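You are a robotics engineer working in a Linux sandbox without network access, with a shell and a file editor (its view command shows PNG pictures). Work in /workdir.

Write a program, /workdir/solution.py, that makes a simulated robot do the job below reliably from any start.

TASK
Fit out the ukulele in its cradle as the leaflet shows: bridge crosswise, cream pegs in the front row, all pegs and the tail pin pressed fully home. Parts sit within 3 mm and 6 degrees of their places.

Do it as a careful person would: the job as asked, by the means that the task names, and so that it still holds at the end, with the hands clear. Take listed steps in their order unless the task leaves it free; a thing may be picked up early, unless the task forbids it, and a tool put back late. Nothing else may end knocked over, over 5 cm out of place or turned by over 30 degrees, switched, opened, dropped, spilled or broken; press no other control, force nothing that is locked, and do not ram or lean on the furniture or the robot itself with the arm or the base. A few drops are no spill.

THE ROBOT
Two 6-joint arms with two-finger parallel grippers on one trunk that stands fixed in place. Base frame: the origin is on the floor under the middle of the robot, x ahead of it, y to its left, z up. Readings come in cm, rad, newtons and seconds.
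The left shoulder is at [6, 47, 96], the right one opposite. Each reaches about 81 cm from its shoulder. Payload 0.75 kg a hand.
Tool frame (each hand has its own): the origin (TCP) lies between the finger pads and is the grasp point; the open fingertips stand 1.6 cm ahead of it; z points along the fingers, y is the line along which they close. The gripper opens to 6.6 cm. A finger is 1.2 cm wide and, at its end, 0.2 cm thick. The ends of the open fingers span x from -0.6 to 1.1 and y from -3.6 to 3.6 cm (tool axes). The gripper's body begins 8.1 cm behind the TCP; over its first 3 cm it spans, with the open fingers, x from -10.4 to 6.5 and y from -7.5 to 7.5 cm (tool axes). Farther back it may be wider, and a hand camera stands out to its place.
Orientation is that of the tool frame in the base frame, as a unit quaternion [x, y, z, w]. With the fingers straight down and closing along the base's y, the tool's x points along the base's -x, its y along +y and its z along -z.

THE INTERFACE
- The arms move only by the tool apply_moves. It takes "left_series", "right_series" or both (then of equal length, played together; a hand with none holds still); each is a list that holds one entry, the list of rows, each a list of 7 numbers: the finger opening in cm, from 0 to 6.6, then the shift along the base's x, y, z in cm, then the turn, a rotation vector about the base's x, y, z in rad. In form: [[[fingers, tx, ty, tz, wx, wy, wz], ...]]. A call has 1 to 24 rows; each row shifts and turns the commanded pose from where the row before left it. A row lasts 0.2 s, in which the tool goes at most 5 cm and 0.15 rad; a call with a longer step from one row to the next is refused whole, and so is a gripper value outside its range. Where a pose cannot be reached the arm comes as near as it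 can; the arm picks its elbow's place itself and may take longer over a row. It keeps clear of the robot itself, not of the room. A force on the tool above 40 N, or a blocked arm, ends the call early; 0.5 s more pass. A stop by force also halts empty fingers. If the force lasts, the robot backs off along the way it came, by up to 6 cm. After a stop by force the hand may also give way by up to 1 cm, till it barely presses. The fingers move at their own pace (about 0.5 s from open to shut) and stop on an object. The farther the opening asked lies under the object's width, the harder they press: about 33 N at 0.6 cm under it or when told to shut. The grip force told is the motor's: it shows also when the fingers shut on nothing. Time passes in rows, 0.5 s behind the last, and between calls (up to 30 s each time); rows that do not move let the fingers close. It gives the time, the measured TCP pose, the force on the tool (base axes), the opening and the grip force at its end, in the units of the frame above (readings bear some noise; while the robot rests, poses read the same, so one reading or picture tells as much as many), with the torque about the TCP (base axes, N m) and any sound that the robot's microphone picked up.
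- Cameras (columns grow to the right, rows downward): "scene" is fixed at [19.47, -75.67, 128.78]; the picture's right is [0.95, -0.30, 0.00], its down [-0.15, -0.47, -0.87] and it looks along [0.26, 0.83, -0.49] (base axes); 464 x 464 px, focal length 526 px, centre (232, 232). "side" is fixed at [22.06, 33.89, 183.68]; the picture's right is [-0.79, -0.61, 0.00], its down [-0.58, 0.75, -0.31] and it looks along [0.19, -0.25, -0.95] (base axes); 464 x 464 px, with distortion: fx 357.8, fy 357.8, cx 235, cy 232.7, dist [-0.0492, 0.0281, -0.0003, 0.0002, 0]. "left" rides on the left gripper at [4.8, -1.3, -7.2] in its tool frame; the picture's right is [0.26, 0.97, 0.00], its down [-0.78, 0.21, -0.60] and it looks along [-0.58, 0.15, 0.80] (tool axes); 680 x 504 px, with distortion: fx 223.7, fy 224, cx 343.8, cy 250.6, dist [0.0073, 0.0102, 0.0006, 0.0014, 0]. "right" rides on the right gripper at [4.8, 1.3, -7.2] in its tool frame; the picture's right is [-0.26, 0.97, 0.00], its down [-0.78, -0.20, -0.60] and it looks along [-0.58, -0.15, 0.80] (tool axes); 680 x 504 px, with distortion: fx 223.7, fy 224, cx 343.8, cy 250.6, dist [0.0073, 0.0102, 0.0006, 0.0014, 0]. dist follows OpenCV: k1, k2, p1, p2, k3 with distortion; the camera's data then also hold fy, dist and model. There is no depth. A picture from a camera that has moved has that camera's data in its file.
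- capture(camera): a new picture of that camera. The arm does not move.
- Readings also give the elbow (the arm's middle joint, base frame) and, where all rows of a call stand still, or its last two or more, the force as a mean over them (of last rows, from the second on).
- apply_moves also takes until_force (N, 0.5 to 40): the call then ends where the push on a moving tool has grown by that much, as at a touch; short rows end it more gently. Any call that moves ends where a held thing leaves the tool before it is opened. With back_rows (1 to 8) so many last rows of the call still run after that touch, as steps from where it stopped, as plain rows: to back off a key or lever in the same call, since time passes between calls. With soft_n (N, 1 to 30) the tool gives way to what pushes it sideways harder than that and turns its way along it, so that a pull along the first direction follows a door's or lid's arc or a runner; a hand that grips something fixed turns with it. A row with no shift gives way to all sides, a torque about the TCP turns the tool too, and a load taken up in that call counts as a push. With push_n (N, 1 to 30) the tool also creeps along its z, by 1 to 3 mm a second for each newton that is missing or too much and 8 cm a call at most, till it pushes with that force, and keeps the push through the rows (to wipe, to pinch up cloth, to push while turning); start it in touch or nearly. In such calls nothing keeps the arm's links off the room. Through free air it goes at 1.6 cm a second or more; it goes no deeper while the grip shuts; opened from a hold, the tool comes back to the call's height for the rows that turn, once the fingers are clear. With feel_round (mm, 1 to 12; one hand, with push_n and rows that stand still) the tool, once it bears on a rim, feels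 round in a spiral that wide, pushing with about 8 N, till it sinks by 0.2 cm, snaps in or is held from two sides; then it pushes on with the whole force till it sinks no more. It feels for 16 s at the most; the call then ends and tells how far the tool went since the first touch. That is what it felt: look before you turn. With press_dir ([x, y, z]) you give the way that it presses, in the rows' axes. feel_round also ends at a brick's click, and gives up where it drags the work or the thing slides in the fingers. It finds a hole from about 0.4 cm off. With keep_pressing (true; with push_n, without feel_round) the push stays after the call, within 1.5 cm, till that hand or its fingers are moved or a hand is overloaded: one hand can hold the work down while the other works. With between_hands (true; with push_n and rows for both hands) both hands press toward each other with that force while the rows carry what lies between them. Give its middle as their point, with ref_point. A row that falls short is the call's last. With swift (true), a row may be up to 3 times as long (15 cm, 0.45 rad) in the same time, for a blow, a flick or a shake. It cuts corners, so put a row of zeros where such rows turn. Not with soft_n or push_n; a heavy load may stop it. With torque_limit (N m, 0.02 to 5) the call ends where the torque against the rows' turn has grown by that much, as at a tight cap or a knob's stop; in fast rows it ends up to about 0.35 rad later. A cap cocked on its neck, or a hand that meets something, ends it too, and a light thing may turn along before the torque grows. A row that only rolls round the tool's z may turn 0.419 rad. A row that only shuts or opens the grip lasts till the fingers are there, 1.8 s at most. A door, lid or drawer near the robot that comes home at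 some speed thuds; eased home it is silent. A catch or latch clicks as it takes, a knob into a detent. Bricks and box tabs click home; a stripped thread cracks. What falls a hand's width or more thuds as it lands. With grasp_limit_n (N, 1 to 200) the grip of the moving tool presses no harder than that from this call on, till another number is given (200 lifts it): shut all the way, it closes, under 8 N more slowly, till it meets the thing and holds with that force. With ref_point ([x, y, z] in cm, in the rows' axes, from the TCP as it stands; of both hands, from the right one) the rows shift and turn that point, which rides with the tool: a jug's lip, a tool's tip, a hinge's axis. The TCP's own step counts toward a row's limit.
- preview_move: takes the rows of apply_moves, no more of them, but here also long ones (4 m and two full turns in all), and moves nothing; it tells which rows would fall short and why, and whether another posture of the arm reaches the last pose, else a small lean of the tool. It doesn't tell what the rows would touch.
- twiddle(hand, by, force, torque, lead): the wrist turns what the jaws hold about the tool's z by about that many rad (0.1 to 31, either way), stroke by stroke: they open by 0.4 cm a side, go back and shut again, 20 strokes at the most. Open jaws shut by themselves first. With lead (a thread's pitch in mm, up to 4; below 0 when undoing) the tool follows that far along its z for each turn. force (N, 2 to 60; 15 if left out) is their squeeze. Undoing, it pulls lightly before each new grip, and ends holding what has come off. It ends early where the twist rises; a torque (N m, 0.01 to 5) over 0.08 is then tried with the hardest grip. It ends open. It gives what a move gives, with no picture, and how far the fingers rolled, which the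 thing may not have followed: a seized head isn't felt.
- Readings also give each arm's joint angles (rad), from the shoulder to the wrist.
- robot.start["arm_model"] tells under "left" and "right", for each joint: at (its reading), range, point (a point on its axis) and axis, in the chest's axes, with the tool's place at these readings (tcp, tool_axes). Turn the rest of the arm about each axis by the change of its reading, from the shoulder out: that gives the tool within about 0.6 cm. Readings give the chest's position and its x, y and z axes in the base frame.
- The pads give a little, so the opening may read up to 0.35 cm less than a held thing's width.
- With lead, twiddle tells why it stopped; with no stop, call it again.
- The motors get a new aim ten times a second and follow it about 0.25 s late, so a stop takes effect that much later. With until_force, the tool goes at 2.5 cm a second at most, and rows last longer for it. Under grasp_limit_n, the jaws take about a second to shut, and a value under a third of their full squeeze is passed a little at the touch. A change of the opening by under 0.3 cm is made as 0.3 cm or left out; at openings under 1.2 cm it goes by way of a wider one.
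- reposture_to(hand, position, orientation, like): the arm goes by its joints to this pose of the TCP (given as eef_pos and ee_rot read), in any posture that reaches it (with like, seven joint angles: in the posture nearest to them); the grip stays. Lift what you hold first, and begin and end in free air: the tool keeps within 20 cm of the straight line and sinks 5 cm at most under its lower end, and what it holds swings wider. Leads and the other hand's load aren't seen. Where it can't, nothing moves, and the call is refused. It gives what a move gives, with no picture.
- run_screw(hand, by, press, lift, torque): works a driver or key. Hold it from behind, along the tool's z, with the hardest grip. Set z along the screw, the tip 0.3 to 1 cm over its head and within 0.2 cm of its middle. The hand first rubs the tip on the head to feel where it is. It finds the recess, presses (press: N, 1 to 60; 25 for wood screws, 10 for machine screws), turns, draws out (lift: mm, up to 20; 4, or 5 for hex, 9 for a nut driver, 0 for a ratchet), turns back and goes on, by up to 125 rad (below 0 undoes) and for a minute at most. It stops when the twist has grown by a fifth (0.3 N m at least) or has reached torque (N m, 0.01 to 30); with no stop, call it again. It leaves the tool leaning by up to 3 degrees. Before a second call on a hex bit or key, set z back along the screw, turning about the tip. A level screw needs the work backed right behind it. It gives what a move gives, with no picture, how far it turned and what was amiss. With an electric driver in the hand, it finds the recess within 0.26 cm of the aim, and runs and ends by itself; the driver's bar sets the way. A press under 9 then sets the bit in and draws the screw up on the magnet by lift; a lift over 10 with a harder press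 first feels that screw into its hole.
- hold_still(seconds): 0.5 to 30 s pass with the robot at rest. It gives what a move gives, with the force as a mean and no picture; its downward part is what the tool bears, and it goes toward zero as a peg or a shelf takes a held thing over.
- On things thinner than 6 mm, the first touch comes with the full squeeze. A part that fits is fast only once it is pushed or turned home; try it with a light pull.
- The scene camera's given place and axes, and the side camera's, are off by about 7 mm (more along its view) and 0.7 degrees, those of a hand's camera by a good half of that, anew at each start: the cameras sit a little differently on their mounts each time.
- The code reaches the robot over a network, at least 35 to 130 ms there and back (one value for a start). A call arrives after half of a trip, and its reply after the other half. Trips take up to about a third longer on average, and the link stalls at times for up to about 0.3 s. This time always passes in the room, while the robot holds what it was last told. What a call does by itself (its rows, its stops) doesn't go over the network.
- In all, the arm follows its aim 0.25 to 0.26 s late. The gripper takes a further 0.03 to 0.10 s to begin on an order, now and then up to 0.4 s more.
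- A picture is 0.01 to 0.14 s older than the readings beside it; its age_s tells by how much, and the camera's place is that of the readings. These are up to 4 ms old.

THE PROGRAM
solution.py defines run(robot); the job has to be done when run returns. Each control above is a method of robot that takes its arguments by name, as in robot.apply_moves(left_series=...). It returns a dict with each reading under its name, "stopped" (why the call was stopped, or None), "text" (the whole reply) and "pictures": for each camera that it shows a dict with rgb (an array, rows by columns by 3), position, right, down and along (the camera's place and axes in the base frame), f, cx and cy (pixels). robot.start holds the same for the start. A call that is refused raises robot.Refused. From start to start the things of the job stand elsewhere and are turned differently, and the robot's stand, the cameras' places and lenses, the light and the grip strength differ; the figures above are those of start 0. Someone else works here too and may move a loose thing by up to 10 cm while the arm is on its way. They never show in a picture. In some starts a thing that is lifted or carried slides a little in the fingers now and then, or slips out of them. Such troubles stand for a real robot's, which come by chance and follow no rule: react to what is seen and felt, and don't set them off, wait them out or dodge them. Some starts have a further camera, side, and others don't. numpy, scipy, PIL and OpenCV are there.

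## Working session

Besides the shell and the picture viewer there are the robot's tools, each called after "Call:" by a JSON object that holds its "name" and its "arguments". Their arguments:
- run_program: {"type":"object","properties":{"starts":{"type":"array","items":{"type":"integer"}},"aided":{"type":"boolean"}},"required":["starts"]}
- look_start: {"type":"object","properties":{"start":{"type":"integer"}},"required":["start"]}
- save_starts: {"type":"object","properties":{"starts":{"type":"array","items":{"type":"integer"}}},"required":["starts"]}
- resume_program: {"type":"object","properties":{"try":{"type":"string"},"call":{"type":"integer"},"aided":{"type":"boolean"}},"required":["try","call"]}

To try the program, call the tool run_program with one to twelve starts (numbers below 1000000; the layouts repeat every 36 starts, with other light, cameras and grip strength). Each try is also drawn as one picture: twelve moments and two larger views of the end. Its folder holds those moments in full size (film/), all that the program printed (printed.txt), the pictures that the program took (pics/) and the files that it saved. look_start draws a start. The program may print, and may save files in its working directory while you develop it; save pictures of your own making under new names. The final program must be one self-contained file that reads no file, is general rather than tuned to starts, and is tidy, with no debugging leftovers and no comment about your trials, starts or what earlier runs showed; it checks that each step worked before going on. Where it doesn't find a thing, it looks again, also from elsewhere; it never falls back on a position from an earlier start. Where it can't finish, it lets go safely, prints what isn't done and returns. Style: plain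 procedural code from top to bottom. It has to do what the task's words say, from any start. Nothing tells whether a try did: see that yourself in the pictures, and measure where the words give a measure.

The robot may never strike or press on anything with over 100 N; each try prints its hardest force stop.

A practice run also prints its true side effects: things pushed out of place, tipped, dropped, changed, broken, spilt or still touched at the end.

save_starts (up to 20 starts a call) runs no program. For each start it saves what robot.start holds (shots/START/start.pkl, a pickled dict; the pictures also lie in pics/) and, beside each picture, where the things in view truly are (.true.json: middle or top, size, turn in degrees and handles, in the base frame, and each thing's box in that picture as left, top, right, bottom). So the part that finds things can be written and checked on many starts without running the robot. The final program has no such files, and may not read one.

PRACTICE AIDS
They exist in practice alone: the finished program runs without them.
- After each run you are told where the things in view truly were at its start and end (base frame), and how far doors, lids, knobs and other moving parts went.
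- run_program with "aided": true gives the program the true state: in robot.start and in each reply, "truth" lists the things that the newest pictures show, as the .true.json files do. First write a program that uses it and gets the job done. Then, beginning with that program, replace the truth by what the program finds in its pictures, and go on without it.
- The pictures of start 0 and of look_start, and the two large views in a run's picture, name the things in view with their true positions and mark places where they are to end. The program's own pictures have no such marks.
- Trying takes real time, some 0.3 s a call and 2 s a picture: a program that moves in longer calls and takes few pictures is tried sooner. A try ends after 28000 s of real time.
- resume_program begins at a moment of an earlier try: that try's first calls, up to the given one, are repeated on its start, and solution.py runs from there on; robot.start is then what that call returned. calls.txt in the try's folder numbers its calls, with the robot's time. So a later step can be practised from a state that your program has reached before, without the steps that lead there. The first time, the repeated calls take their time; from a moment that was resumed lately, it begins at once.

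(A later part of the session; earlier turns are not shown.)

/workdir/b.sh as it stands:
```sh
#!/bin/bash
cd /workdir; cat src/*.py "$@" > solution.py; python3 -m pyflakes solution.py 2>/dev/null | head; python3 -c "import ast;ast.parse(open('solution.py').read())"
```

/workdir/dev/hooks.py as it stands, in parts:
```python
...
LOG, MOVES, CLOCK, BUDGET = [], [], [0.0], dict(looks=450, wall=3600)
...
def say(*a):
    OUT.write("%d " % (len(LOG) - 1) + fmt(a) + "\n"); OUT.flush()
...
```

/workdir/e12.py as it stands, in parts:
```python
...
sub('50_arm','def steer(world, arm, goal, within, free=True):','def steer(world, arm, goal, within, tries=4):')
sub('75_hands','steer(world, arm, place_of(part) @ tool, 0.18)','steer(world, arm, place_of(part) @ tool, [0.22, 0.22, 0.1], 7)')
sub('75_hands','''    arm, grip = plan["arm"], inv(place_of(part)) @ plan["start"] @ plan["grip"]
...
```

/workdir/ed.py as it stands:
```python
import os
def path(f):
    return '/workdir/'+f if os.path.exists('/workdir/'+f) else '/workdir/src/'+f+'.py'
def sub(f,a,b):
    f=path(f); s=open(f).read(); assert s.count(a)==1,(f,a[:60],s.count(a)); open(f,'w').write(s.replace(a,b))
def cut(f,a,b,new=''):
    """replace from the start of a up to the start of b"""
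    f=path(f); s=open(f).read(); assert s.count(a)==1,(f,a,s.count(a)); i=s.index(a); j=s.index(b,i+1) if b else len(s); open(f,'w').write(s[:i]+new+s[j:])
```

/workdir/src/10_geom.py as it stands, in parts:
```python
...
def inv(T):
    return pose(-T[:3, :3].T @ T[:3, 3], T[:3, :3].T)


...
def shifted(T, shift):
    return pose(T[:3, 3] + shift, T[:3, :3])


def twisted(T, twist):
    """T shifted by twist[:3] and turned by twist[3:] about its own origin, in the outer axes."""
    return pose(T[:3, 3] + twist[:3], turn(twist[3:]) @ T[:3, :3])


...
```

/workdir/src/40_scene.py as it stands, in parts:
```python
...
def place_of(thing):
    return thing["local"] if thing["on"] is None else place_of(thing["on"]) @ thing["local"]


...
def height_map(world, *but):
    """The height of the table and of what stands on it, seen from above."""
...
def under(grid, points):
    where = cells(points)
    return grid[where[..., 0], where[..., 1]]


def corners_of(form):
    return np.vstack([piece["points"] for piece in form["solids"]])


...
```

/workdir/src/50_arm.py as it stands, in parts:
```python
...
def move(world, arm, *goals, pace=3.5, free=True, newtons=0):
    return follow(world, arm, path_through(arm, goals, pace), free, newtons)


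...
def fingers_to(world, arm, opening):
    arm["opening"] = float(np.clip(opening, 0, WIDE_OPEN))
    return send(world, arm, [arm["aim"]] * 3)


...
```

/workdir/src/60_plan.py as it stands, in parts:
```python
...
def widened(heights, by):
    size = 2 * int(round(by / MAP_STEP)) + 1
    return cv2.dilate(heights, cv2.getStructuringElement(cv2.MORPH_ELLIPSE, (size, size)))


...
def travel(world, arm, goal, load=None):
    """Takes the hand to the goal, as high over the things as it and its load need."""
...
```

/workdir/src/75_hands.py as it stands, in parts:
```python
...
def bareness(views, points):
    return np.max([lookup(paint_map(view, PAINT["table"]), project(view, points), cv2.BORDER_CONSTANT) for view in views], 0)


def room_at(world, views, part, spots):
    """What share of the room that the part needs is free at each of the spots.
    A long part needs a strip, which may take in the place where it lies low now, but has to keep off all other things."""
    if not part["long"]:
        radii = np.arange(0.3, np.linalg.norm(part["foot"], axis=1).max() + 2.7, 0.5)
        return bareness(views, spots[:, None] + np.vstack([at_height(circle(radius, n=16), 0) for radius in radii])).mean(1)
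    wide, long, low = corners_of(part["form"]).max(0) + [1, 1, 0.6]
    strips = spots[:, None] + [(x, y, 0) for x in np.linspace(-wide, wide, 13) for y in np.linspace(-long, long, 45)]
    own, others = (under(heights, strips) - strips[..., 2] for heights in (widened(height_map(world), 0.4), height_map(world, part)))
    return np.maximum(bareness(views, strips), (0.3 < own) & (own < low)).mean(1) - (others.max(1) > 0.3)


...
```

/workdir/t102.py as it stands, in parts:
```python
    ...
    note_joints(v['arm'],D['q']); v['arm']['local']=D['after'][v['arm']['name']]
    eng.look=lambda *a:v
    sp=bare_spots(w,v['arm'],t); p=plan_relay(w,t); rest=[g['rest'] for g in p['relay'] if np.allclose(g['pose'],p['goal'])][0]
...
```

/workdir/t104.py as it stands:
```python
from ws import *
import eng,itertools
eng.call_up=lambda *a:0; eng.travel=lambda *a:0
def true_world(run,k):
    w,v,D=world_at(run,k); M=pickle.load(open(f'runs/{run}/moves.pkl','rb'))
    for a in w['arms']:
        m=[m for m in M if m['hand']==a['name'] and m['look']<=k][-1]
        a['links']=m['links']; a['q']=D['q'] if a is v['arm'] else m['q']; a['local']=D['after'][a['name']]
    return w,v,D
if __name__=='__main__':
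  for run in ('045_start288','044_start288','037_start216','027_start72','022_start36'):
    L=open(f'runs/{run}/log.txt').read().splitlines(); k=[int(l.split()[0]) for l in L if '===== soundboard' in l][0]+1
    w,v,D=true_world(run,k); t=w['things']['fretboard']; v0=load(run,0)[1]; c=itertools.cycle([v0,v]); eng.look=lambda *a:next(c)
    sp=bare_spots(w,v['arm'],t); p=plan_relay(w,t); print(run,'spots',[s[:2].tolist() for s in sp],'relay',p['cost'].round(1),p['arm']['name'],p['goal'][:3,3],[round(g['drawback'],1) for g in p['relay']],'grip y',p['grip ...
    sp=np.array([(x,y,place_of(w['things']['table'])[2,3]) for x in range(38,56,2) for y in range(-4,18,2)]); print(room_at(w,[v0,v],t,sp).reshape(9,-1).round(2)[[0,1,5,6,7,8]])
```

```bash
cd /workdir && for s in 324 360 396 432; do echo == $s; sed -n '/===== soundboard/,/===== fretboard/p' runs/054_start$s/log.txt | grep -vE ' sink ' | cut -c1-170; done
```

```text
== 324
13 fit_part ===== soundboard True 35 calls; now 52 t 117.6 cpu 32.49 wall 136.45
16 see_standing True [46.82, 6.19, 74.74] uku 0.93/328 fre 0.81/420 fre 0.81/420
17 see_standing True [46.83, 6.16, 74.75] uku 0.85/108 fre 0.89/476 fre 0.89/476
18 see_held -14.21 -5.73 h -1.42 -1.25 r -12.7 +14.5 -1.1 F [-2, 0, -8] w 4.09 [-7.19, 0.11, 4.78] uku 0.98/122 fre 0.88/410
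18 pick fretboard True left cost 15.03 w 4.2 tilt 20.0 True
19 see_held -4.98 -8.60 h -1.55 -1.50 r -0.3 +0.0 +0.3 F [6, -3, 4] w 4.09 [-7.19, 0.1, 4.81] uku 0.96/236 fre 0.86/398
20 see_held -5.03 -8.65 h -3.58 -3.48 r -0.1 +0.8 -0.4 F [-22, 16, 3] w 4.09 [-7.18, 0.08, 4.85] uku 0.89/160 fre 0.83/382
21 set_down True [52.0, -2.03, 74.39] [51.62, -1.99, 74.01] 0.24 uku 0.95/270 fre 0.91/475 fre 0.91/475
22 see_standing True [51.62, -1.99, 74.0] uku 0.95/236 fre 0.91/428 fre 0.91/428
23 see_standing True [51.63, -1.99, 73.99] uku 0.87/171 fre 0.89/346 fre 0.89/346
24 see_held -5.36 -8.74 h -2.12 -2.06 r -0.1 +0.6 -0.1 F [17, -11, -9] w 4.09 [-5.95, 0.02, 6.54] uku 0.73/139 uku 0.74/139 fre 0.87/264
24 pick fretboard True left cost 9.01 w 4.2 tilt 34.45 False
25 see_held -3.88 -2.86 h +1.52 +1.60 r +5.7 -7.4 -0.2 F [-12, 6, 3] w 4.09 [-5.96, 0.02, 6.53] uku 0.97/366 fre 0.73/254 fre 0.76/256
26 see_held -0.28 +0.06 h +1.87 +1.95 r +5.9 -7.8 -0.2 F [-28, 12, 2] w 4.09 [-5.96, 0.02, 6.54] uku 0.88/331 fre 0.87/272
27 see_held +0.12 +0.20 h +0.63 +0.67 r +6.3 -7.4 +0.1 F [-26, 13, 4] w 4.09 [-5.96, 0.02, 6.55] uku 0.83/330 fre 0.80/261 fre 0.84/257
27 line_up 2 +0.12 +0.20 h +0.63 +0.67 r +6.3 -7.4 +0.1
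28 see_held -0.04 -0.04 h -0.38 -0.27 r +5.1 -7.0 -0.1 F [-5, 0, 5] w 4.09 [-6.01, 0.02, 6.49] uku 0.80/323 fre 0.83/260
28 push_in 4 +0.10 -0.04 h -0.54 -0.42 r +5.1 -7.1 +0.0
28 enter ----- fretboard True 16
29 inspect fretboard True proud 0.14 -0.02 -0.00 h -0.85 -0.76 r -0.3 -0.3 -0.1 uku 0.90/315 fre 0.85/394
29 fit_part ===== fretboard True 65 calls; now 117 t 215.0 cpu 43.66 wall 252.73
== 360
14 fit_part ===== soundboard True 41 calls; now 58 t 122.0 cpu 33.39 wall 150.05
17 see_standing True [46.85, 6.2, 74.71] uku 0.95/342 fre 0.78/392 fre 0.78/392
18 see_standing True [46.85, 6.18, 74.72] uku 0.82/116 fre 0.85/455 fre 0.85/455
19 see_held -13.94 -5.44 h -1.29 -1.17 r -10.7 +12.7 -2.1 F [10, -5, -7] w 4.11 [-7.25, -0.03, 4.7] uku 0.97/131 fre 0.90/416
19 pick fretboard True left cost 15.62 w 4.2 tilt 20.0 True
20 see_held -4.88 -8.59 h -1.69 -1.63 r +0.1 +0.2 +0.1 F [-22, 17, 4] w 4.11 [-7.26, -0.03, 4.71] uku 0.95/251 fre 0.90/436
21 see_held -4.68 -8.57 h -3.58 -3.50 r +0.1 +0.5 +0.1 F [-19, 12, 3] w 4.11 [-7.25, -0.03, 4.73] uku 0.89/166 fre 0.88/415
22 set_down True [52.0, -2.03, 74.37] [51.96, -1.89, 74.04] 0.15 uku 0.92/301 fre 0.94/511 fre 0.94/511
25 see_standing True [51.96, -1.9, 74.01] uku 0.85/242 fre 0.89/604 fre 0.89/604
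26 see_standing True [51.96, -1.9, 74.01] uku 0.75/165 fre 0.81/485 fre 0.81/485
27 see_held -4.74 -8.26 h -1.67 -1.64 r +0.6 -0.9 +0.1 F [21, -16, -9] w 4.14 [-4.49, -0.05, 5.38] uku 0.60/119 uku 0.61/120 fre 0.88/392
27 pick fretboard True left cost 14.62 w 4.2 tilt 34.5 False
28 see_held -3.41 -2.34 h +1.83 +1.86 r +6.8 -8.0 +0.3 F [11, -6, -7] w 4.14 [-4.47, -0.04, 5.4] uku 0.97/276 fre 0.80/379 fre 0.81/384
29 see_held -0.07 +0.11 h +2.08 +2.08 r +6.3 -7.8 -0.5 F [-29, 14, 0] w 4.14 [-4.47, -0.04, 5.4] uku 0.93/225 fre 0.78/375 fre 0.79/366
30 see_held +0.50 +0.27 h +2.56 +2.68 r +6.8 -9.0 +0.3 F [11, -5, -6] w 4.14 [-4.47, -0.04, 5.41] uku 0.89/198 fre 0.73/359 fre 0.74/357
31 see_held +0.60 +0.28 h +2.17 +2.26 r +6.8 -9.0 +0.3 F [-26, 13, 1] w 4.14 [-4.46, -0.04, 5.42] uku 0.90/210 fre 0.74/359 fre 0.75/367
32 see_held +0.59 +0.17 h +2.33 +2.41 r +6.8 -8.9 -0.1 F [15, -8, -7] w 4.14 [-4.45, -0.03, 5.43] uku 0.90/199 fre 0.74/350 fre 0.71/353
33 see_held +0.47 +0.12 h +1.98 +2.07 r +6.5 -8.7 -0.3 F [25, -13, -5] w 4.14 [-4.45, -0.03, 5.43] uku 0.89/210 fre 0.76/359 fre 0.75/366
34 see_held +0.28 +0.10 h +1.23 +1.28 r +6.3 -8.0 -0.1 F [13, -6, -6] w 4.14 [-4.46, -0.03, 5.43] uku 0.83/243 fre 0.79/385 fre 0.79/384
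35 see_held +0.49 +0.24 h +1.74 +1.83 r +6.7 -8.8 +0.2 F [33, -16, -6] w 4.14 [-4.46, -0.03, 5.44] uku 0.92/229 fre 0.79/388 fre 0.79/380
35 line_up 30 +0.49 +0.24 h +1.74 +1.83 r +6.7 -8.8 +0.2
36 see_held +0.02 -0.01 h -0.56 -0.45 r +4.5 -6.2 +0.1 F [-28, 11, 4] w 4.14 [-4.51, -0.03, 5.38] uku 0.80/325 fre 0.73/378 fre 0.73/372
36 push_in 3 +0.03 -0.09 h -0.49 -0.29 r +4.4 -6.8 +0.3
36 enter ----- fretboard True 43
37 inspect fretboard True proud 0.17 -0.01 +0.01 h -0.84 -0.73 r -0.2 -0.5 -0.0 uku 0.92/195 fre 0.83/555
37 fit_part ===== fretboard True 97 calls; now 155 t 288.2 cpu 51.73 wall 336.85
== 396
13 fit_part ===== soundboard True 33 calls; now 50 t 113.2 cpu 29.54 wall 133.32
16 see_standing True [46.96, 6.2, 74.73] uku 0.87/288 fre 0.81/436 fre 0.81/436
17 see_standing True [46.96, 6.2, 74.73] uku 0.89/99 fre 0.90/499 fre 0.90/499
18 see_held -14.05 -5.66 h -1.39 -1.17 r -11.9 +13.3 -1.9 F [-2, 1, -8] w 4.1 [-6.97, 0.0, 4.69] uku 0.79/98 uku 0.79/96 fre 0.93/474
18 pick fretboard True left cost 15.64 w 4.2 tilt 20.0 True
19 see_held -4.97 -8.73 h -1.85 -1.80 r +0.1 +0.2 +0.2 F [-19, 14, 3] w 4.1 [-6.96, -0.01, 4.69] uku 0.89/206 fre 0.91/484
20 see_held -4.57 -8.79 h -3.43 -3.37 r +0.2 +0.2 +0.3 F [-22, 16, 4] w 4.1 [-6.97, -0.01, 4.69] uku 0.83/170 fre 0.89/481
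21 set_down True [52.0, -2.03, 74.39] [51.64, -2.01, 74.0] 0.3 uku 0.92/289 fre 0.95/573 fre 0.95/573
22 see_standing True [51.64, -2.01, 73.99] uku 0.93/236 fre 0.94/524 fre 0.94/524
23 see_standing True [51.63, -2.01, 74.01] uku 0.74/151 fre 0.81/376 fre 0.81/376
24 see_held -4.88 -8.84 h -1.96 -1.81 r +1.0 -0.2 -0.3 F [18, -12, -9] w 4.1 [-5.79, 0.01, 6.57] uku 0.69/129 uku 0.71/130 fre 0.82/271
24 pick fretboard True left cost 9.27 w 4.2 tilt 34.45 False
25 see_held -3.34 -2.85 h +2.01 +2.21 r +5.9 -8.5 +0.1 F [22, -13, -6] w 4.1 [-5.84, -0.0, 6.49] uku 0.94/323 fre 0.77/257 fre 0.77/269
26 see_held +0.11 -0.08 h +2.24 +2.33 r +6.0 -7.9 -0.1 F [-30, 13, 1] w 4.1 [-5.84, -0.04, 6.49] uku 0.83/307 fre 0.73/256 fre 0.77/273
27 see_held +0.42 -0.04 h +0.73 +0.83 r +7.0 -7.8 -0.2 F [-10, 7, 3] w 4.1 [-5.82, -0.03, 6.51] uku 0.87/358 fre 0.75/256 fre 0.73/254
27 line_up 2 +0.42 -0.04 h +0.73 +0.83 r +7.0 -7.8 -0.2
28 see_held -0.03 -0.09 h -0.36 -0.35 r +5.7 -6.9 -0.4 F [-12, 6, 3] w 4.1 [-5.9, -0.04, 6.41] uku 0.83/346 fre 0.70/254 fre 0.72/256
28 push_in 5 -0.12 +0.05 h -0.63 -0.58 r +5.5 -7.1 -0.3
28 enter ----- fretboard True 15
29 inspect fretboard True proud 0.18 -0.00 -0.01 h -0.82 -0.72 r -0.2 -0.5 +0.1 uku 0.87/211 fre 0.80/467
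29 fit_part ===== fretboard True 60 calls; now 110 t 204.7 cpu 42.08 wall 246.55
== 432
13 fit_part ===== soundboard True 37 calls; now 54 t 113.5 cpu 31.26 wall 131.73
16 see_standing True [46.76, 6.19, 74.75] uku 0.86/311 fre 0.78/438 fre 0.78/438
17 see_standing True [46.75, 6.17, 74.75] uku 0.82/90 fre 0.85/470 fre 0.85/470
18 see_held -13.90 -5.61 h -1.18 -0.95 r -11.8 +12.9 -1.3 F [3, -3, -8] w 4.1 [-7.01, 0.04, 4.74] uku 0.92/150 fre 0.85/448
18 pick fretboard True left cost 15.16 w 4.2 tilt 20.0 True
19 see_held -4.85 -8.82 h -1.71 -1.64 r -0.5 +0.1 -0.4 F [-20, 16, 3] w 4.1 [-7.01, 0.04, 4.75] uku 0.94/227 fre 0.83/452
20 see_held -4.68 -8.49 h -3.31 -3.24 r +0.4 -0.0 -0.3 F [-22, 15, 3] w 4.1 [-7.01, 0.03, 4.75] uku 0.92/184 fre 0.87/468
21 set_down True [52.0, -2.03, 74.39] [51.9, -1.77, 74.05] 0.5 uku 0.92/290 fre 0.94/518 fre 0.94/518
24 see_standing True [51.9, -1.77, 74.05] uku 0.95/278 fre 0.94/487 fre 0.94/487
25 see_standing True [51.9, -1.77, 74.06] uku 0.75/162 fre 0.88/459 fre 0.88/459
26 see_held -5.20 -8.55 h -1.76 -1.74 r +0.2 -0.2 +0.5 F [13, -8, -8] w 4.1 [-6.78, 0.12, 5.32] uku 0.94/205 fre 0.77/349 fre 0.74/312
26 pick fretboard True left cost 12.35 w 4.2 tilt 24.66 False
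27 see_held -3.51 -2.99 h +2.24 +2.36 r +6.5 -8.8 -0.4 F [22, -14, -4] w 4.1 [-6.79, 0.12, 5.3] uku 0.99/297 fre 0.71/368 fre 0.70/367
28 see_held -0.29 -0.22 h +1.73 +1.77 r +6.4 -7.5 -0.1 F [-30, 16, 0] w 4.1 [-6.79, 0.11, 5.32] uku 0.91/321 fre 0.73/372 fre 0.73/324
29 see_held +0.38 +0.01 h +1.21 +1.33 r +6.3 -8.5 +0.3 F [19, -10, 0] w 4.1 [-6.79, 0.11, 5.33] uku 0.86/309 fre 0.75/348 fre 0.75/349
30 see_held +0.08 -0.10 h +0.68 +0.68 r +6.2 -7.5 +0.0 F [3, 0, -7] w 4.1 [-6.8, 0.12, 5.34] uku 0.84/315 fre 0.69/337 fre 0.70/335
30 line_up 9 +0.08 -0.10 h +0.68 +0.68 r +6.2 -7.5 +0.0
31 see_held -0.06 -0.05 h -0.39 -0.36 r +5.9 -7.4 -0.1 F [-12, 7, 3] w 4.1 [-6.82, 0.1, 5.29] uku 0.83/337 fre 0.71/366 fre 0.74/370
31 push_in 5 +0.04 +0.02 h -0.62 -0.50 r +5.3 -7.3 +0.2
31 enter ----- fretboard True 17
32 inspect fretboard True proud 0.16 -0.02 -0.01 h -0.85 -0.74 r -0.0 -0.8 -0.0 uku 0.93/275 fre 0.69/432 fre 0.69/430
32 fit_part ===== fretboard True 76 calls; now 130 t 242.9 cpu 47.84 wall 271.99
```

```bash
cd /workdir && python3 - <<'E'
from ed import *
sub('75_hands','''    wide, long, low = corners_of(part["form"]).max(0) + [1, 1, 0.6]
    strips = spots[:, None] + [(x, y, 0) for x in np.linspace(-wide, wide, 13) for y in np.linspace(-long, long, 45)]
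    own, others = (under(heights, strips) - strips[..., 2] for heights in (widened(height_map(world), 0.4), height_map(world, part)))
''','''    wide, long, low = corners_of(part["form"]).max(0) + [0.4, 0.8, 0.7]
    strips = spots[:, None] + [(x, y, 0) for x in np.linspace(-wide, wide, 11) for y in np.linspace(-long, long, 45)]
    own, others = (under(widened(height_map(world, *but), 0.4), strips) - strips[..., 2] for but in ((), (part,)))
''')
E
python3 t104.py | cut -c1-200; sed -i 's/    eng.look=lambda \*a:v$/    import itertools; c=itertools.cycle([load(run,0)[1],v]); eng.look=lambda *a:next(c)/' t102.py;  python3 t102.py  $(ls runs | grep '^052_') $(ls runs | grep '^046_')
```

```text
045_start288 spots [[50.0, 0.0], [50.0, 6.0], [54.0, -4.0], [40.0, 0.0], [38.0, 6.0]] relay 10.6 left [50.    -0.03  74.382] [np.float64(7.4), np.float64(18.4), np.float64(30.3), np.float64(7.8), np.f
[[-0.01  0.    1.    1.    1.    1.   -0.   -0.   -0.   -0.01 -0.02]
 [-0.06 -0.02  0.98  0.98  0.97  0.96 -0.04 -0.02 -0.03 -0.03 -0.03]
 [-0.27 -0.23  0.74  0.71  0.67  0.64  0.67  0.7   0.73  0.77  0.8 ]
 [-0.04 -0.01  1.    1.    1.    0.99  1.   -0.01 -0.02 -0.04 -0.04]
 [-0.    0.    1.    1.    1.    0.   -0.01 -0.03 -0.08 -0.13 -0.14]
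 [ 1.    1.    0.   -0.   -0.01 -0.04 -0.08 -0.13 -0.21 -0.29 -0.34]]
044_start288 spots [[50.0, 0.0], [50.0, 6.0], [54.0, -4.0], [40.0, 0.0], [38.0, 6.0]] relay 11.0 left [50.    -0.03  74.388] [np.float64(7.9), np.float64(20.8), np.float64(8.3), np.float64(8.7)] grip 
[[-0.01 -0.    1.    1.    1.    1.   -0.   -0.   -0.01 -0.01 -0.03]
 [-0.06 -0.02  0.98  0.98  0.97  0.95 -0.05 -0.03 -0.03 -0.03 -0.03]
 [-0.27 -0.23  0.74  0.71  0.68  0.65  0.67  0.7   0.73  0.77  0.8 ]
 [-0.04 -0.01  1.    1.    1.    1.    1.   -0.   -0.02 -0.04 -0.04]
 [-0.    0.    1.    1.    1.    0.   -0.01 -0.03 -0.08 -0.13 -0.14]
 [ 1.    1.    0.   -0.   -0.01 -0.04 -0.08 -0.13 -0.21 -0.29 -0.34]]
037_start216 spots [[50.0, 0.0], [50.0, 6.0], [54.0, -4.0], [40.0, 0.0], [38.0, 6.0]] relay 10.9 left [40.    -0.03  74.382] [np.float64(7.5), np.float64(20.3), np.float64(30.9), np.float64(8.0), np.f
[[-0.01 -0.    1.    1.    1.    1.    1.   -0.   -0.   -0.   -0.01]
 [-0.06 -0.02  0.98  0.98  0.97  0.96  0.96 -0.03 -0.03 -0.03 -0.03]
 [-0.26 -0.22  0.75  0.72  0.7   0.67  0.68  0.71  0.74  0.77  0.8 ]
 [-0.04 -0.01  1.    1.    1.    0.99  0.99 -0.01 -0.02 -0.03 -0.03]
 [-0.01 -0.01  1.    1.    1.   -0.   -0.   -0.01 -0.06 -0.1  -0.12]
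 [ 1.    1.    0.    0.   -0.01 -0.02 -0.05 -0.09 -0.17 -0.25 -0.3 ]]
027_start72 spots [[50.0, 0.0], [50.0, 6.0], [54.0, -4.0], [40.0, 0.0], [38.0, 6.0]] relay 10.5 left [50.    -0.03  74.388] [np.float64(7.1), np.float64(16.6), np.float64(28.5), np.float64(7.6), np.fl
[[-0.01  1.    1.    1.    1.    1.   -0.   -0.   -0.   -0.   -0.  ]
 [-0.06  0.98  0.98  0.98  0.97  0.96 -0.04 -0.02 -0.03 -0.03 -0.03]
 [-0.27  0.77  0.74  0.71  0.68  0.65  0.67  0.7   0.73  0.77  0.8 ]
 [-0.04  1.    1.    1.    1.    1.    1.   -0.01 -0.02 -0.04 -0.04]
 [-0.01  1.    1.    1.    1.   -0.   -0.01 -0.03 -0.08 -0.13 -0.15]
 [ 1.    1.    0.   -0.   -0.01 -0.04 -0.08 -0.13 -0.21 -0.29 -0.34]]
022_start36 spots [[50.0, 0.0], [50.0, 6.0], [54.0, -4.0], [40.0, 0.0], [38.0, 6.0]] relay 11.0 left [50.    -0.03  74.415] [np.float64(7.5), np.float64(18.8), np.float64(30.0), np.float64(7.9), np.fl
[[-0.01  1.    1.    1.    1.    1.   -0.   -0.   -0.   -0.   -0.  ]
 [-0.06  0.98  0.98  0.98  0.97  0.96 -0.04 -0.02 -0.03 -0.03 -0.03]
 [-0.28  0.76  0.75  0.72  0.7   0.67  0.68  0.72  0.75  0.78  0.81]
 [-0.06  0.97  0.99  0.99  0.99  0.99  0.99 -0.01 -0.02 -0.03 -0.03]
 [-0.02  0.99  0.99  0.99  0.99 -0.01 -0.01 -0.02 -0.06 -0.1  -0.12]
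 [ 1.    1.    0.    0.   -0.01 -0.02 -0.06 -0.1  -0.17 -0.25 -0.29]]
052_start310 fret [39. -4.] spots [([44, -8], 3), ([44, -14], 3), ([48, -18], 2), ([46, 24], 1.2)] -> cost 0.1 direct 0.1 right [44.   -8.03] 3
052_start311 fret [43.  6.] spots [([48, 4], 3), ([50, -2], 2), ([48, 10], 1.2), ([48, 16], 1.2), ([40, -2], 1.2)] -> cost 7.0 direct 7.8 left [48.    3.97] 3
052_start312 fret [38. -9.] spots [([40, 8], 1.2), ([48, -16], 1.6)] -> cost 0.5 direct 0.1 right [ 48.   -16.03] 1.6
052_start313 fret [35. -1.] spots [([42, -2], 1.6), ([48, -14], 1.2), ([44, -8], 3)] -> cost 2.7 direct 3.0 right [42.   -2.03] 1.6
052_start314 fret [ 35. -12.] spots [([42, -4], 1.2), ([48, -14], 1.2), ([46, -8], 1.2), ([42, -12], 9)] -> cost 0.1 direct 0.2 right [42.   -4.03] 1.2
052_start315 fret [43.  2.] spots [([52, -6], 2), ([38, 8], 9), ([38, 14], 9)] -> cost 5.4 direct 6.6 left [38.   13.97] 9
052_start316 fret [ 41. -12.] spots [([46, -10], 1.6), ([34, -4], 1.2), ([48, -18], 2), ([34, -12], 9)] -> cost 0.5 direct 0.5 right [ 46.   -10.03] 1.6
052_start317 fret [ 39. -10.] spots [([42, 2], 2), ([44, -4], 3), ([42, 8], 2), ([46, -10], 9), ([34, -8], 9)] -> cost 0.4 direct 0.4 right [44.   -4.03] 3
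052_start318 fret [36. -9.] spots [([48, -16], 1.6), ([46, -10], 1.6)] -> cost 0.1 direct 0.1 right [ 46.   -10.03] 1.6
052_start319 fret [35. -2.] spots [([42, -16], 1.2), ([42, -22], 1.6)] -> cost 0.0 direct 0.0 right [ 42.   -16.03] 1.2
052_start320 fret [45.  7.] spots [([54, -2], 1.2), ([52, 4], 1.6)] -> cost 15.8 direct 8.2 left [52.    3.97] 1.6
052_start321 fret [43. -1.] spots [([48, 8], 3), ([54, -2], 1.2), ([50, 2], 9), ([38, 0], 9), ([38, 6], 9), ([40, 12], 9), ([40, 18], 1.6)] -> cost 6.8 direct 7.6 left [38.   -0.03] 9
046_start298 fret [39. -9.] spots [([44, -8], 3), ([44, -14], 9), ([48, -18], 1.6), ([34, 0], 9)] -> cost 0.1 direct 0.1 right [44.   -8.03] 3
046_start299 fret [ 38. -10.] spots [([48, -16], 1.6), ([44, -12], 2)] -> cost 0.1 direct 0.1 right [ 44.   -12.03] 2
046_start300 fret [34. -9.] spots [([42, 2], 2), ([48, -16], 1.2)] -> cost 0.5 direct 1.2 left [42.    1.97] 2
046_start301 fret [47.  2.] spots [([48, 12], 1.2), ([48, 18], 1.2), ([40, 0], 9), ([54, -4], 1.2), ([48, 24], 1.2), ([38, 6], 9)] -> cost 6.6 direct 6.9 left [48.   17.97] 1.2
046_start302 fret [40. -9.] spots [([46, -12], 3), ([48, -18], 1.6), ([34, -4], 9), ([34, -10], 9), ([34, -16], 3)] -> cost 0.1 direct 0.1 right [ 46.   -12.03] 3
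046_start303 fret [ 38. -13.] spots [([42, -16], 1.2), ([42, -22], 1.2)] -> cost 0.3 direct 0.3 right [ 42.   -16.03] 1.2
046_start304 fret [43.  6.] spots [([54, -2], 1.6), ([50, 2], 1.6), ([38, 6], 3)] -> cost 7.7 direct 7.0 left [38.    5.97] 3
046_start305 fret [38. -4.] spots [([48, -18], 1.2), ([34, -14], 9)] -> cost 0.1 direct 0.1 right [ 48.   -18.03] 1.2
046_start306 fret [ 39. -13.] spots [([44, -6], 2), ([46, -12], 3), ([34, -4], 9), ([48, -18], 1.2), ([34, -10], 9), ([34, -16], 2)] -> cost 0.1 direct 0.2 right [44.   -6.03] 2
046_start307 fret [39. -9.] spots [([48, -16], 1.6)] -> cost 0.6 direct 0.1 right [ 48.   -16.03] 1.6
046_start308 fret [40. -9.] spots [([48, -18], 2)] -> cost 0.3 direct 0.2 right [ 48.   -18.03] 2
046_start309 fret [ 42. -13.] spots [([48, -14], 1.2)] -> cost 0.3 direct 0.1 right [ 48.   -14.03] 1.2
```

```bash
cd /workdir && python3 - <<'E'
from ed import *
sub('75_hands','''    strips = spots[:, None] + [(x, y, 0) for x in np.linspace(-wide, wide, 11) for y in np.linspace(-long, long, 45)]
''','''    strips = spots[:, None] + [(x, y, 0) for y in np.linspace(-long, long, 45) for x in np.linspace(-wide, wide, 11)]
''')
sub('75_hands','''    return np.maximum(bareness(views, strips), (0.3 < own) & (own < low)).mean(1) - (others.max(1) > 0.3)
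''','''    rows = np.maximum(bareness(views, strips), (0.3 < own) & (own < low)).reshape(len(spots), 45, 11).mean(2)
    return rows.mean(1) - (rows.min(1) < 0.8) - (others.max(1) > 0.3)
''')
E
python3 t104.py | cut -c1-200 | head -22;  python3 t102.py  $(ls runs | grep '^052_') | cut -c1-200
```

```text
045_start288 spots [[50.0, 0.0], [50.0, 6.0], [54.0, -4.0], [38.0, 0.0], [38.0, 6.0]] relay 10.6 left [50.    -0.03  74.382] [np.float64(7.4), np.float64(18.4), np.float64(30.3), np.float64(8.1), np.f
[[-0.01  0.    1.    1.    1.    1.   -0.   -0.   -0.   -0.01 -0.02]
 [-1.06 -1.02 -0.02 -0.02 -0.03 -0.04 -1.04 -1.02 -1.03 -1.03 -1.03]
 [-1.27 -1.23 -0.26 -0.29 -0.33 -0.36 -0.33 -0.3  -0.27 -0.23 -0.2 ]
 [-1.04 -0.01  1.    1.    1.    0.99  1.   -0.01 -0.02 -0.04 -0.04]
 [-0.    0.    1.    1.    1.    0.   -0.01 -1.03 -1.08 -1.13 -1.14]
 [ 1.    1.    0.   -0.   -0.01 -1.04 -1.08 -1.13 -1.21 -1.29 -1.34]]
044_start288 spots [[50.0, 0.0], [50.0, 6.0], [54.0, -4.0], [38.0, 0.0], [38.0, 6.0]] relay 11.0 left [50.    -0.03  74.388] [np.float64(7.9), np.float64(20.8), np.float64(8.5), np.float64(8.7)] grip 
[[-0.01 -0.    1.    1.    1.    1.   -0.   -0.   -0.01 -0.01 -0.03]
 [-1.06 -1.02 -0.02 -0.02 -0.03 -0.05 -1.05 -1.03 -1.03 -1.03 -1.03]
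 [-1.27 -1.23 -0.26 -0.29 -0.32 -0.35 -0.33 -0.3  -0.27 -0.23 -0.2 ]
 [-1.04 -1.01  1.    1.    1.    1.    1.   -0.   -0.02 -0.04 -0.04]
 [-0.    0.    1.    1.    1.    0.   -0.01 -1.03 -1.08 -1.13 -1.14]
 [ 1.    1.    0.   -0.   -0.01 -1.04 -1.08 -1.13 -1.21 -1.29 -1.34]]
037_start216 spots [[50.0, 0.0], [50.0, 6.0], [54.0, -4.0], [38.0, 0.0], [38.0, 6.0]] relay 10.9 left [50.    -0.03  74.382] [np.float64(7.5), np.float64(20.3), np.float64(30.9), np.float64(8.2), np.f
[[-0.01 -0.    1.    1.    1.    1.    1.   -0.   -0.   -0.   -0.01]
 [-1.06 -1.02 -0.02 -0.02 -0.03 -0.04 -0.04 -1.03 -1.03 -1.03 -1.03]
 [-1.26 -1.22 -0.25 -0.28 -0.3  -0.33 -0.32 -0.29 -0.26 -0.23 -0.2 ]
 [-1.04 -0.01  1.    1.    1.    0.99  0.99 -0.01 -0.02 -0.03 -0.03]
 [-0.01 -0.01  1.    1.    1.   -0.   -0.   -0.01 -1.06 -1.1  -1.12]
 [ 1.    1.    0.    0.   -0.01 -1.02 -1.05 -1.09 -1.17 -1.25 -1.3 ]]
027_start72 spots [[50.0, 0.0], [50.0, 6.0], [54.0, -4.0], [38.0, 0.0], [38.0, 6.0]] relay 10.5 left [50.    -0.03  74.388] [np.float64(7.1), np.float64(16.6), np.float64(28.5), np.float64(7.8), np.fl
052_start310 fret [39. -4.] spots [([44, -8], 3), ([44, -14], 3), ([48, -18], 2), ([46, 24], 1.2)] -> cost 0.1 direct 0.1 right [44.   -8.03] 3
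052_start311 fret [43.  6.] spots [([48, 4], 3), ([50, -2], 2), ([48, 10], 1.2), ([48, 16], 1.2), ([38, 0], 3)] -> cost 7.0 direct 7.8 left [48.    3.97] 3
052_start312 fret [38. -9.] spots [([40, 8], 1.2), ([48, -16], 1.6)] -> cost 0.5 direct 0.1 right [ 48.   -16.03] 1.6
052_start313 fret [35. -1.] spots [([48, -14], 1.2), ([44, -6], 1.6)] -> cost 2.7 direct 3.0 right [44.   -6.03] 1.6
052_start314 fret [ 35. -12.] spots [([48, -14], 1.2), ([46, -8], 1.2), ([42, -12], 9)] -> cost 0.1 direct 0.2 right [46.   -8.03] 1.2
052_start315 fret [43.  2.] spots [([52, -6], 2), ([38, 10], 9), ([38, 16], 3)] -> cost 5.4 direct 6.6 left [38.   15.97] 3
052_start316 fret [ 41. -12.] spots [([46, -10], 1.6), ([48, -16], 1.6)] -> cost 0.5 direct 0.5 right [ 46.   -10.03] 1.6
052_start317 fret [ 39. -10.] spots [([44, -2], 3), ([46, -8], 3), ([48, -14], 1.6)] -> cost 0.4 direct 0.4 right [44.   -2.03] 3
052_start318 fret [36. -9.] spots [([48, -16], 1.6), ([46, -10], 1.6)] -> cost 0.1 direct 0.1 right [ 46.   -10.03] 1.6
052_start319 fret [35. -2.] spots [([42, -16], 1.2), ([42, -22], 1.6)] -> cost 0.0 direct 0.0 right [ 42.   -16.03] 1.2
052_start320 fret [45.  7.] spots [([54, -2], 1.2), ([52, 4], 1.6)] -> cost 15.8 direct 8.2 left [52.    3.97] 1.6
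052_start321 fret [43. -1.] spots [([48, 12], 0.8), ([54, -2], 1.2), ([50, 4], 3), ([38, 0], 9), ([38, 6], 9), ([38, 12], 9)] -> cost 6.8 direct 7.6 left [38.   -0.03] 9
```

```bash
cd /workdir && cat > dev/drop3.py <<'E'

# forced drop of the fretboard: at the first lift, or on the way to the seat (not where it lies rolled)
BUDGET.update(looks=130, wall=1100)
DROPPED, DICE = set(), np.random.default_rng(int(time.time() * 1000) % 100000)
EARLY = DICE.random() < 0.6
_pick2, _approach2, _fit_part2 = pick, approach, fit_part
def let_fall(world, part):
    DROPPED.add(part["name"]); fingers_to(world, part["hand"], 6.6); fingers_to(world, part["hand"], 0); say("DROP", part["name"], place_of(part)[:3, 3])
def pick(world, part, plan):
    if part["name"] == "fretboard" and "relay" in plan: DROPPED.add("fretboard")
    r = _pick2(world, part, plan)
    if r and part["name"] == "fretboard" and not DROPPED and EARLY:
        arm = part["hand"]
        move(world, arm, twisted(arm["local"], np.r_[DICE.uniform(0, 6), DICE.uniform(-3, 3), 1.5, 0, 0, DICE.normal(0, 0.15)]), pace=1.5, free=False)
        let_fall(world, part); return False
    return r
def approach(world, part, goal):
    if part["name"] == "fretboard" and not DROPPED:
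        travel(world, part["hand"], shifted(goal, [DICE.uniform(-9, -3), DICE.uniform(-2, 2), 3]) @ inv(part["local"]), part)
        let_fall(world, part); return False
    return _approach2(world, part, goal)
def fit_part(world, part):
    return _fit_part2(world, part) if part["name"] in ("soundboard", "fretboard") else False
E
./b.sh dev/hooks.py dev/drop3.py
```

```text
(no output)
```

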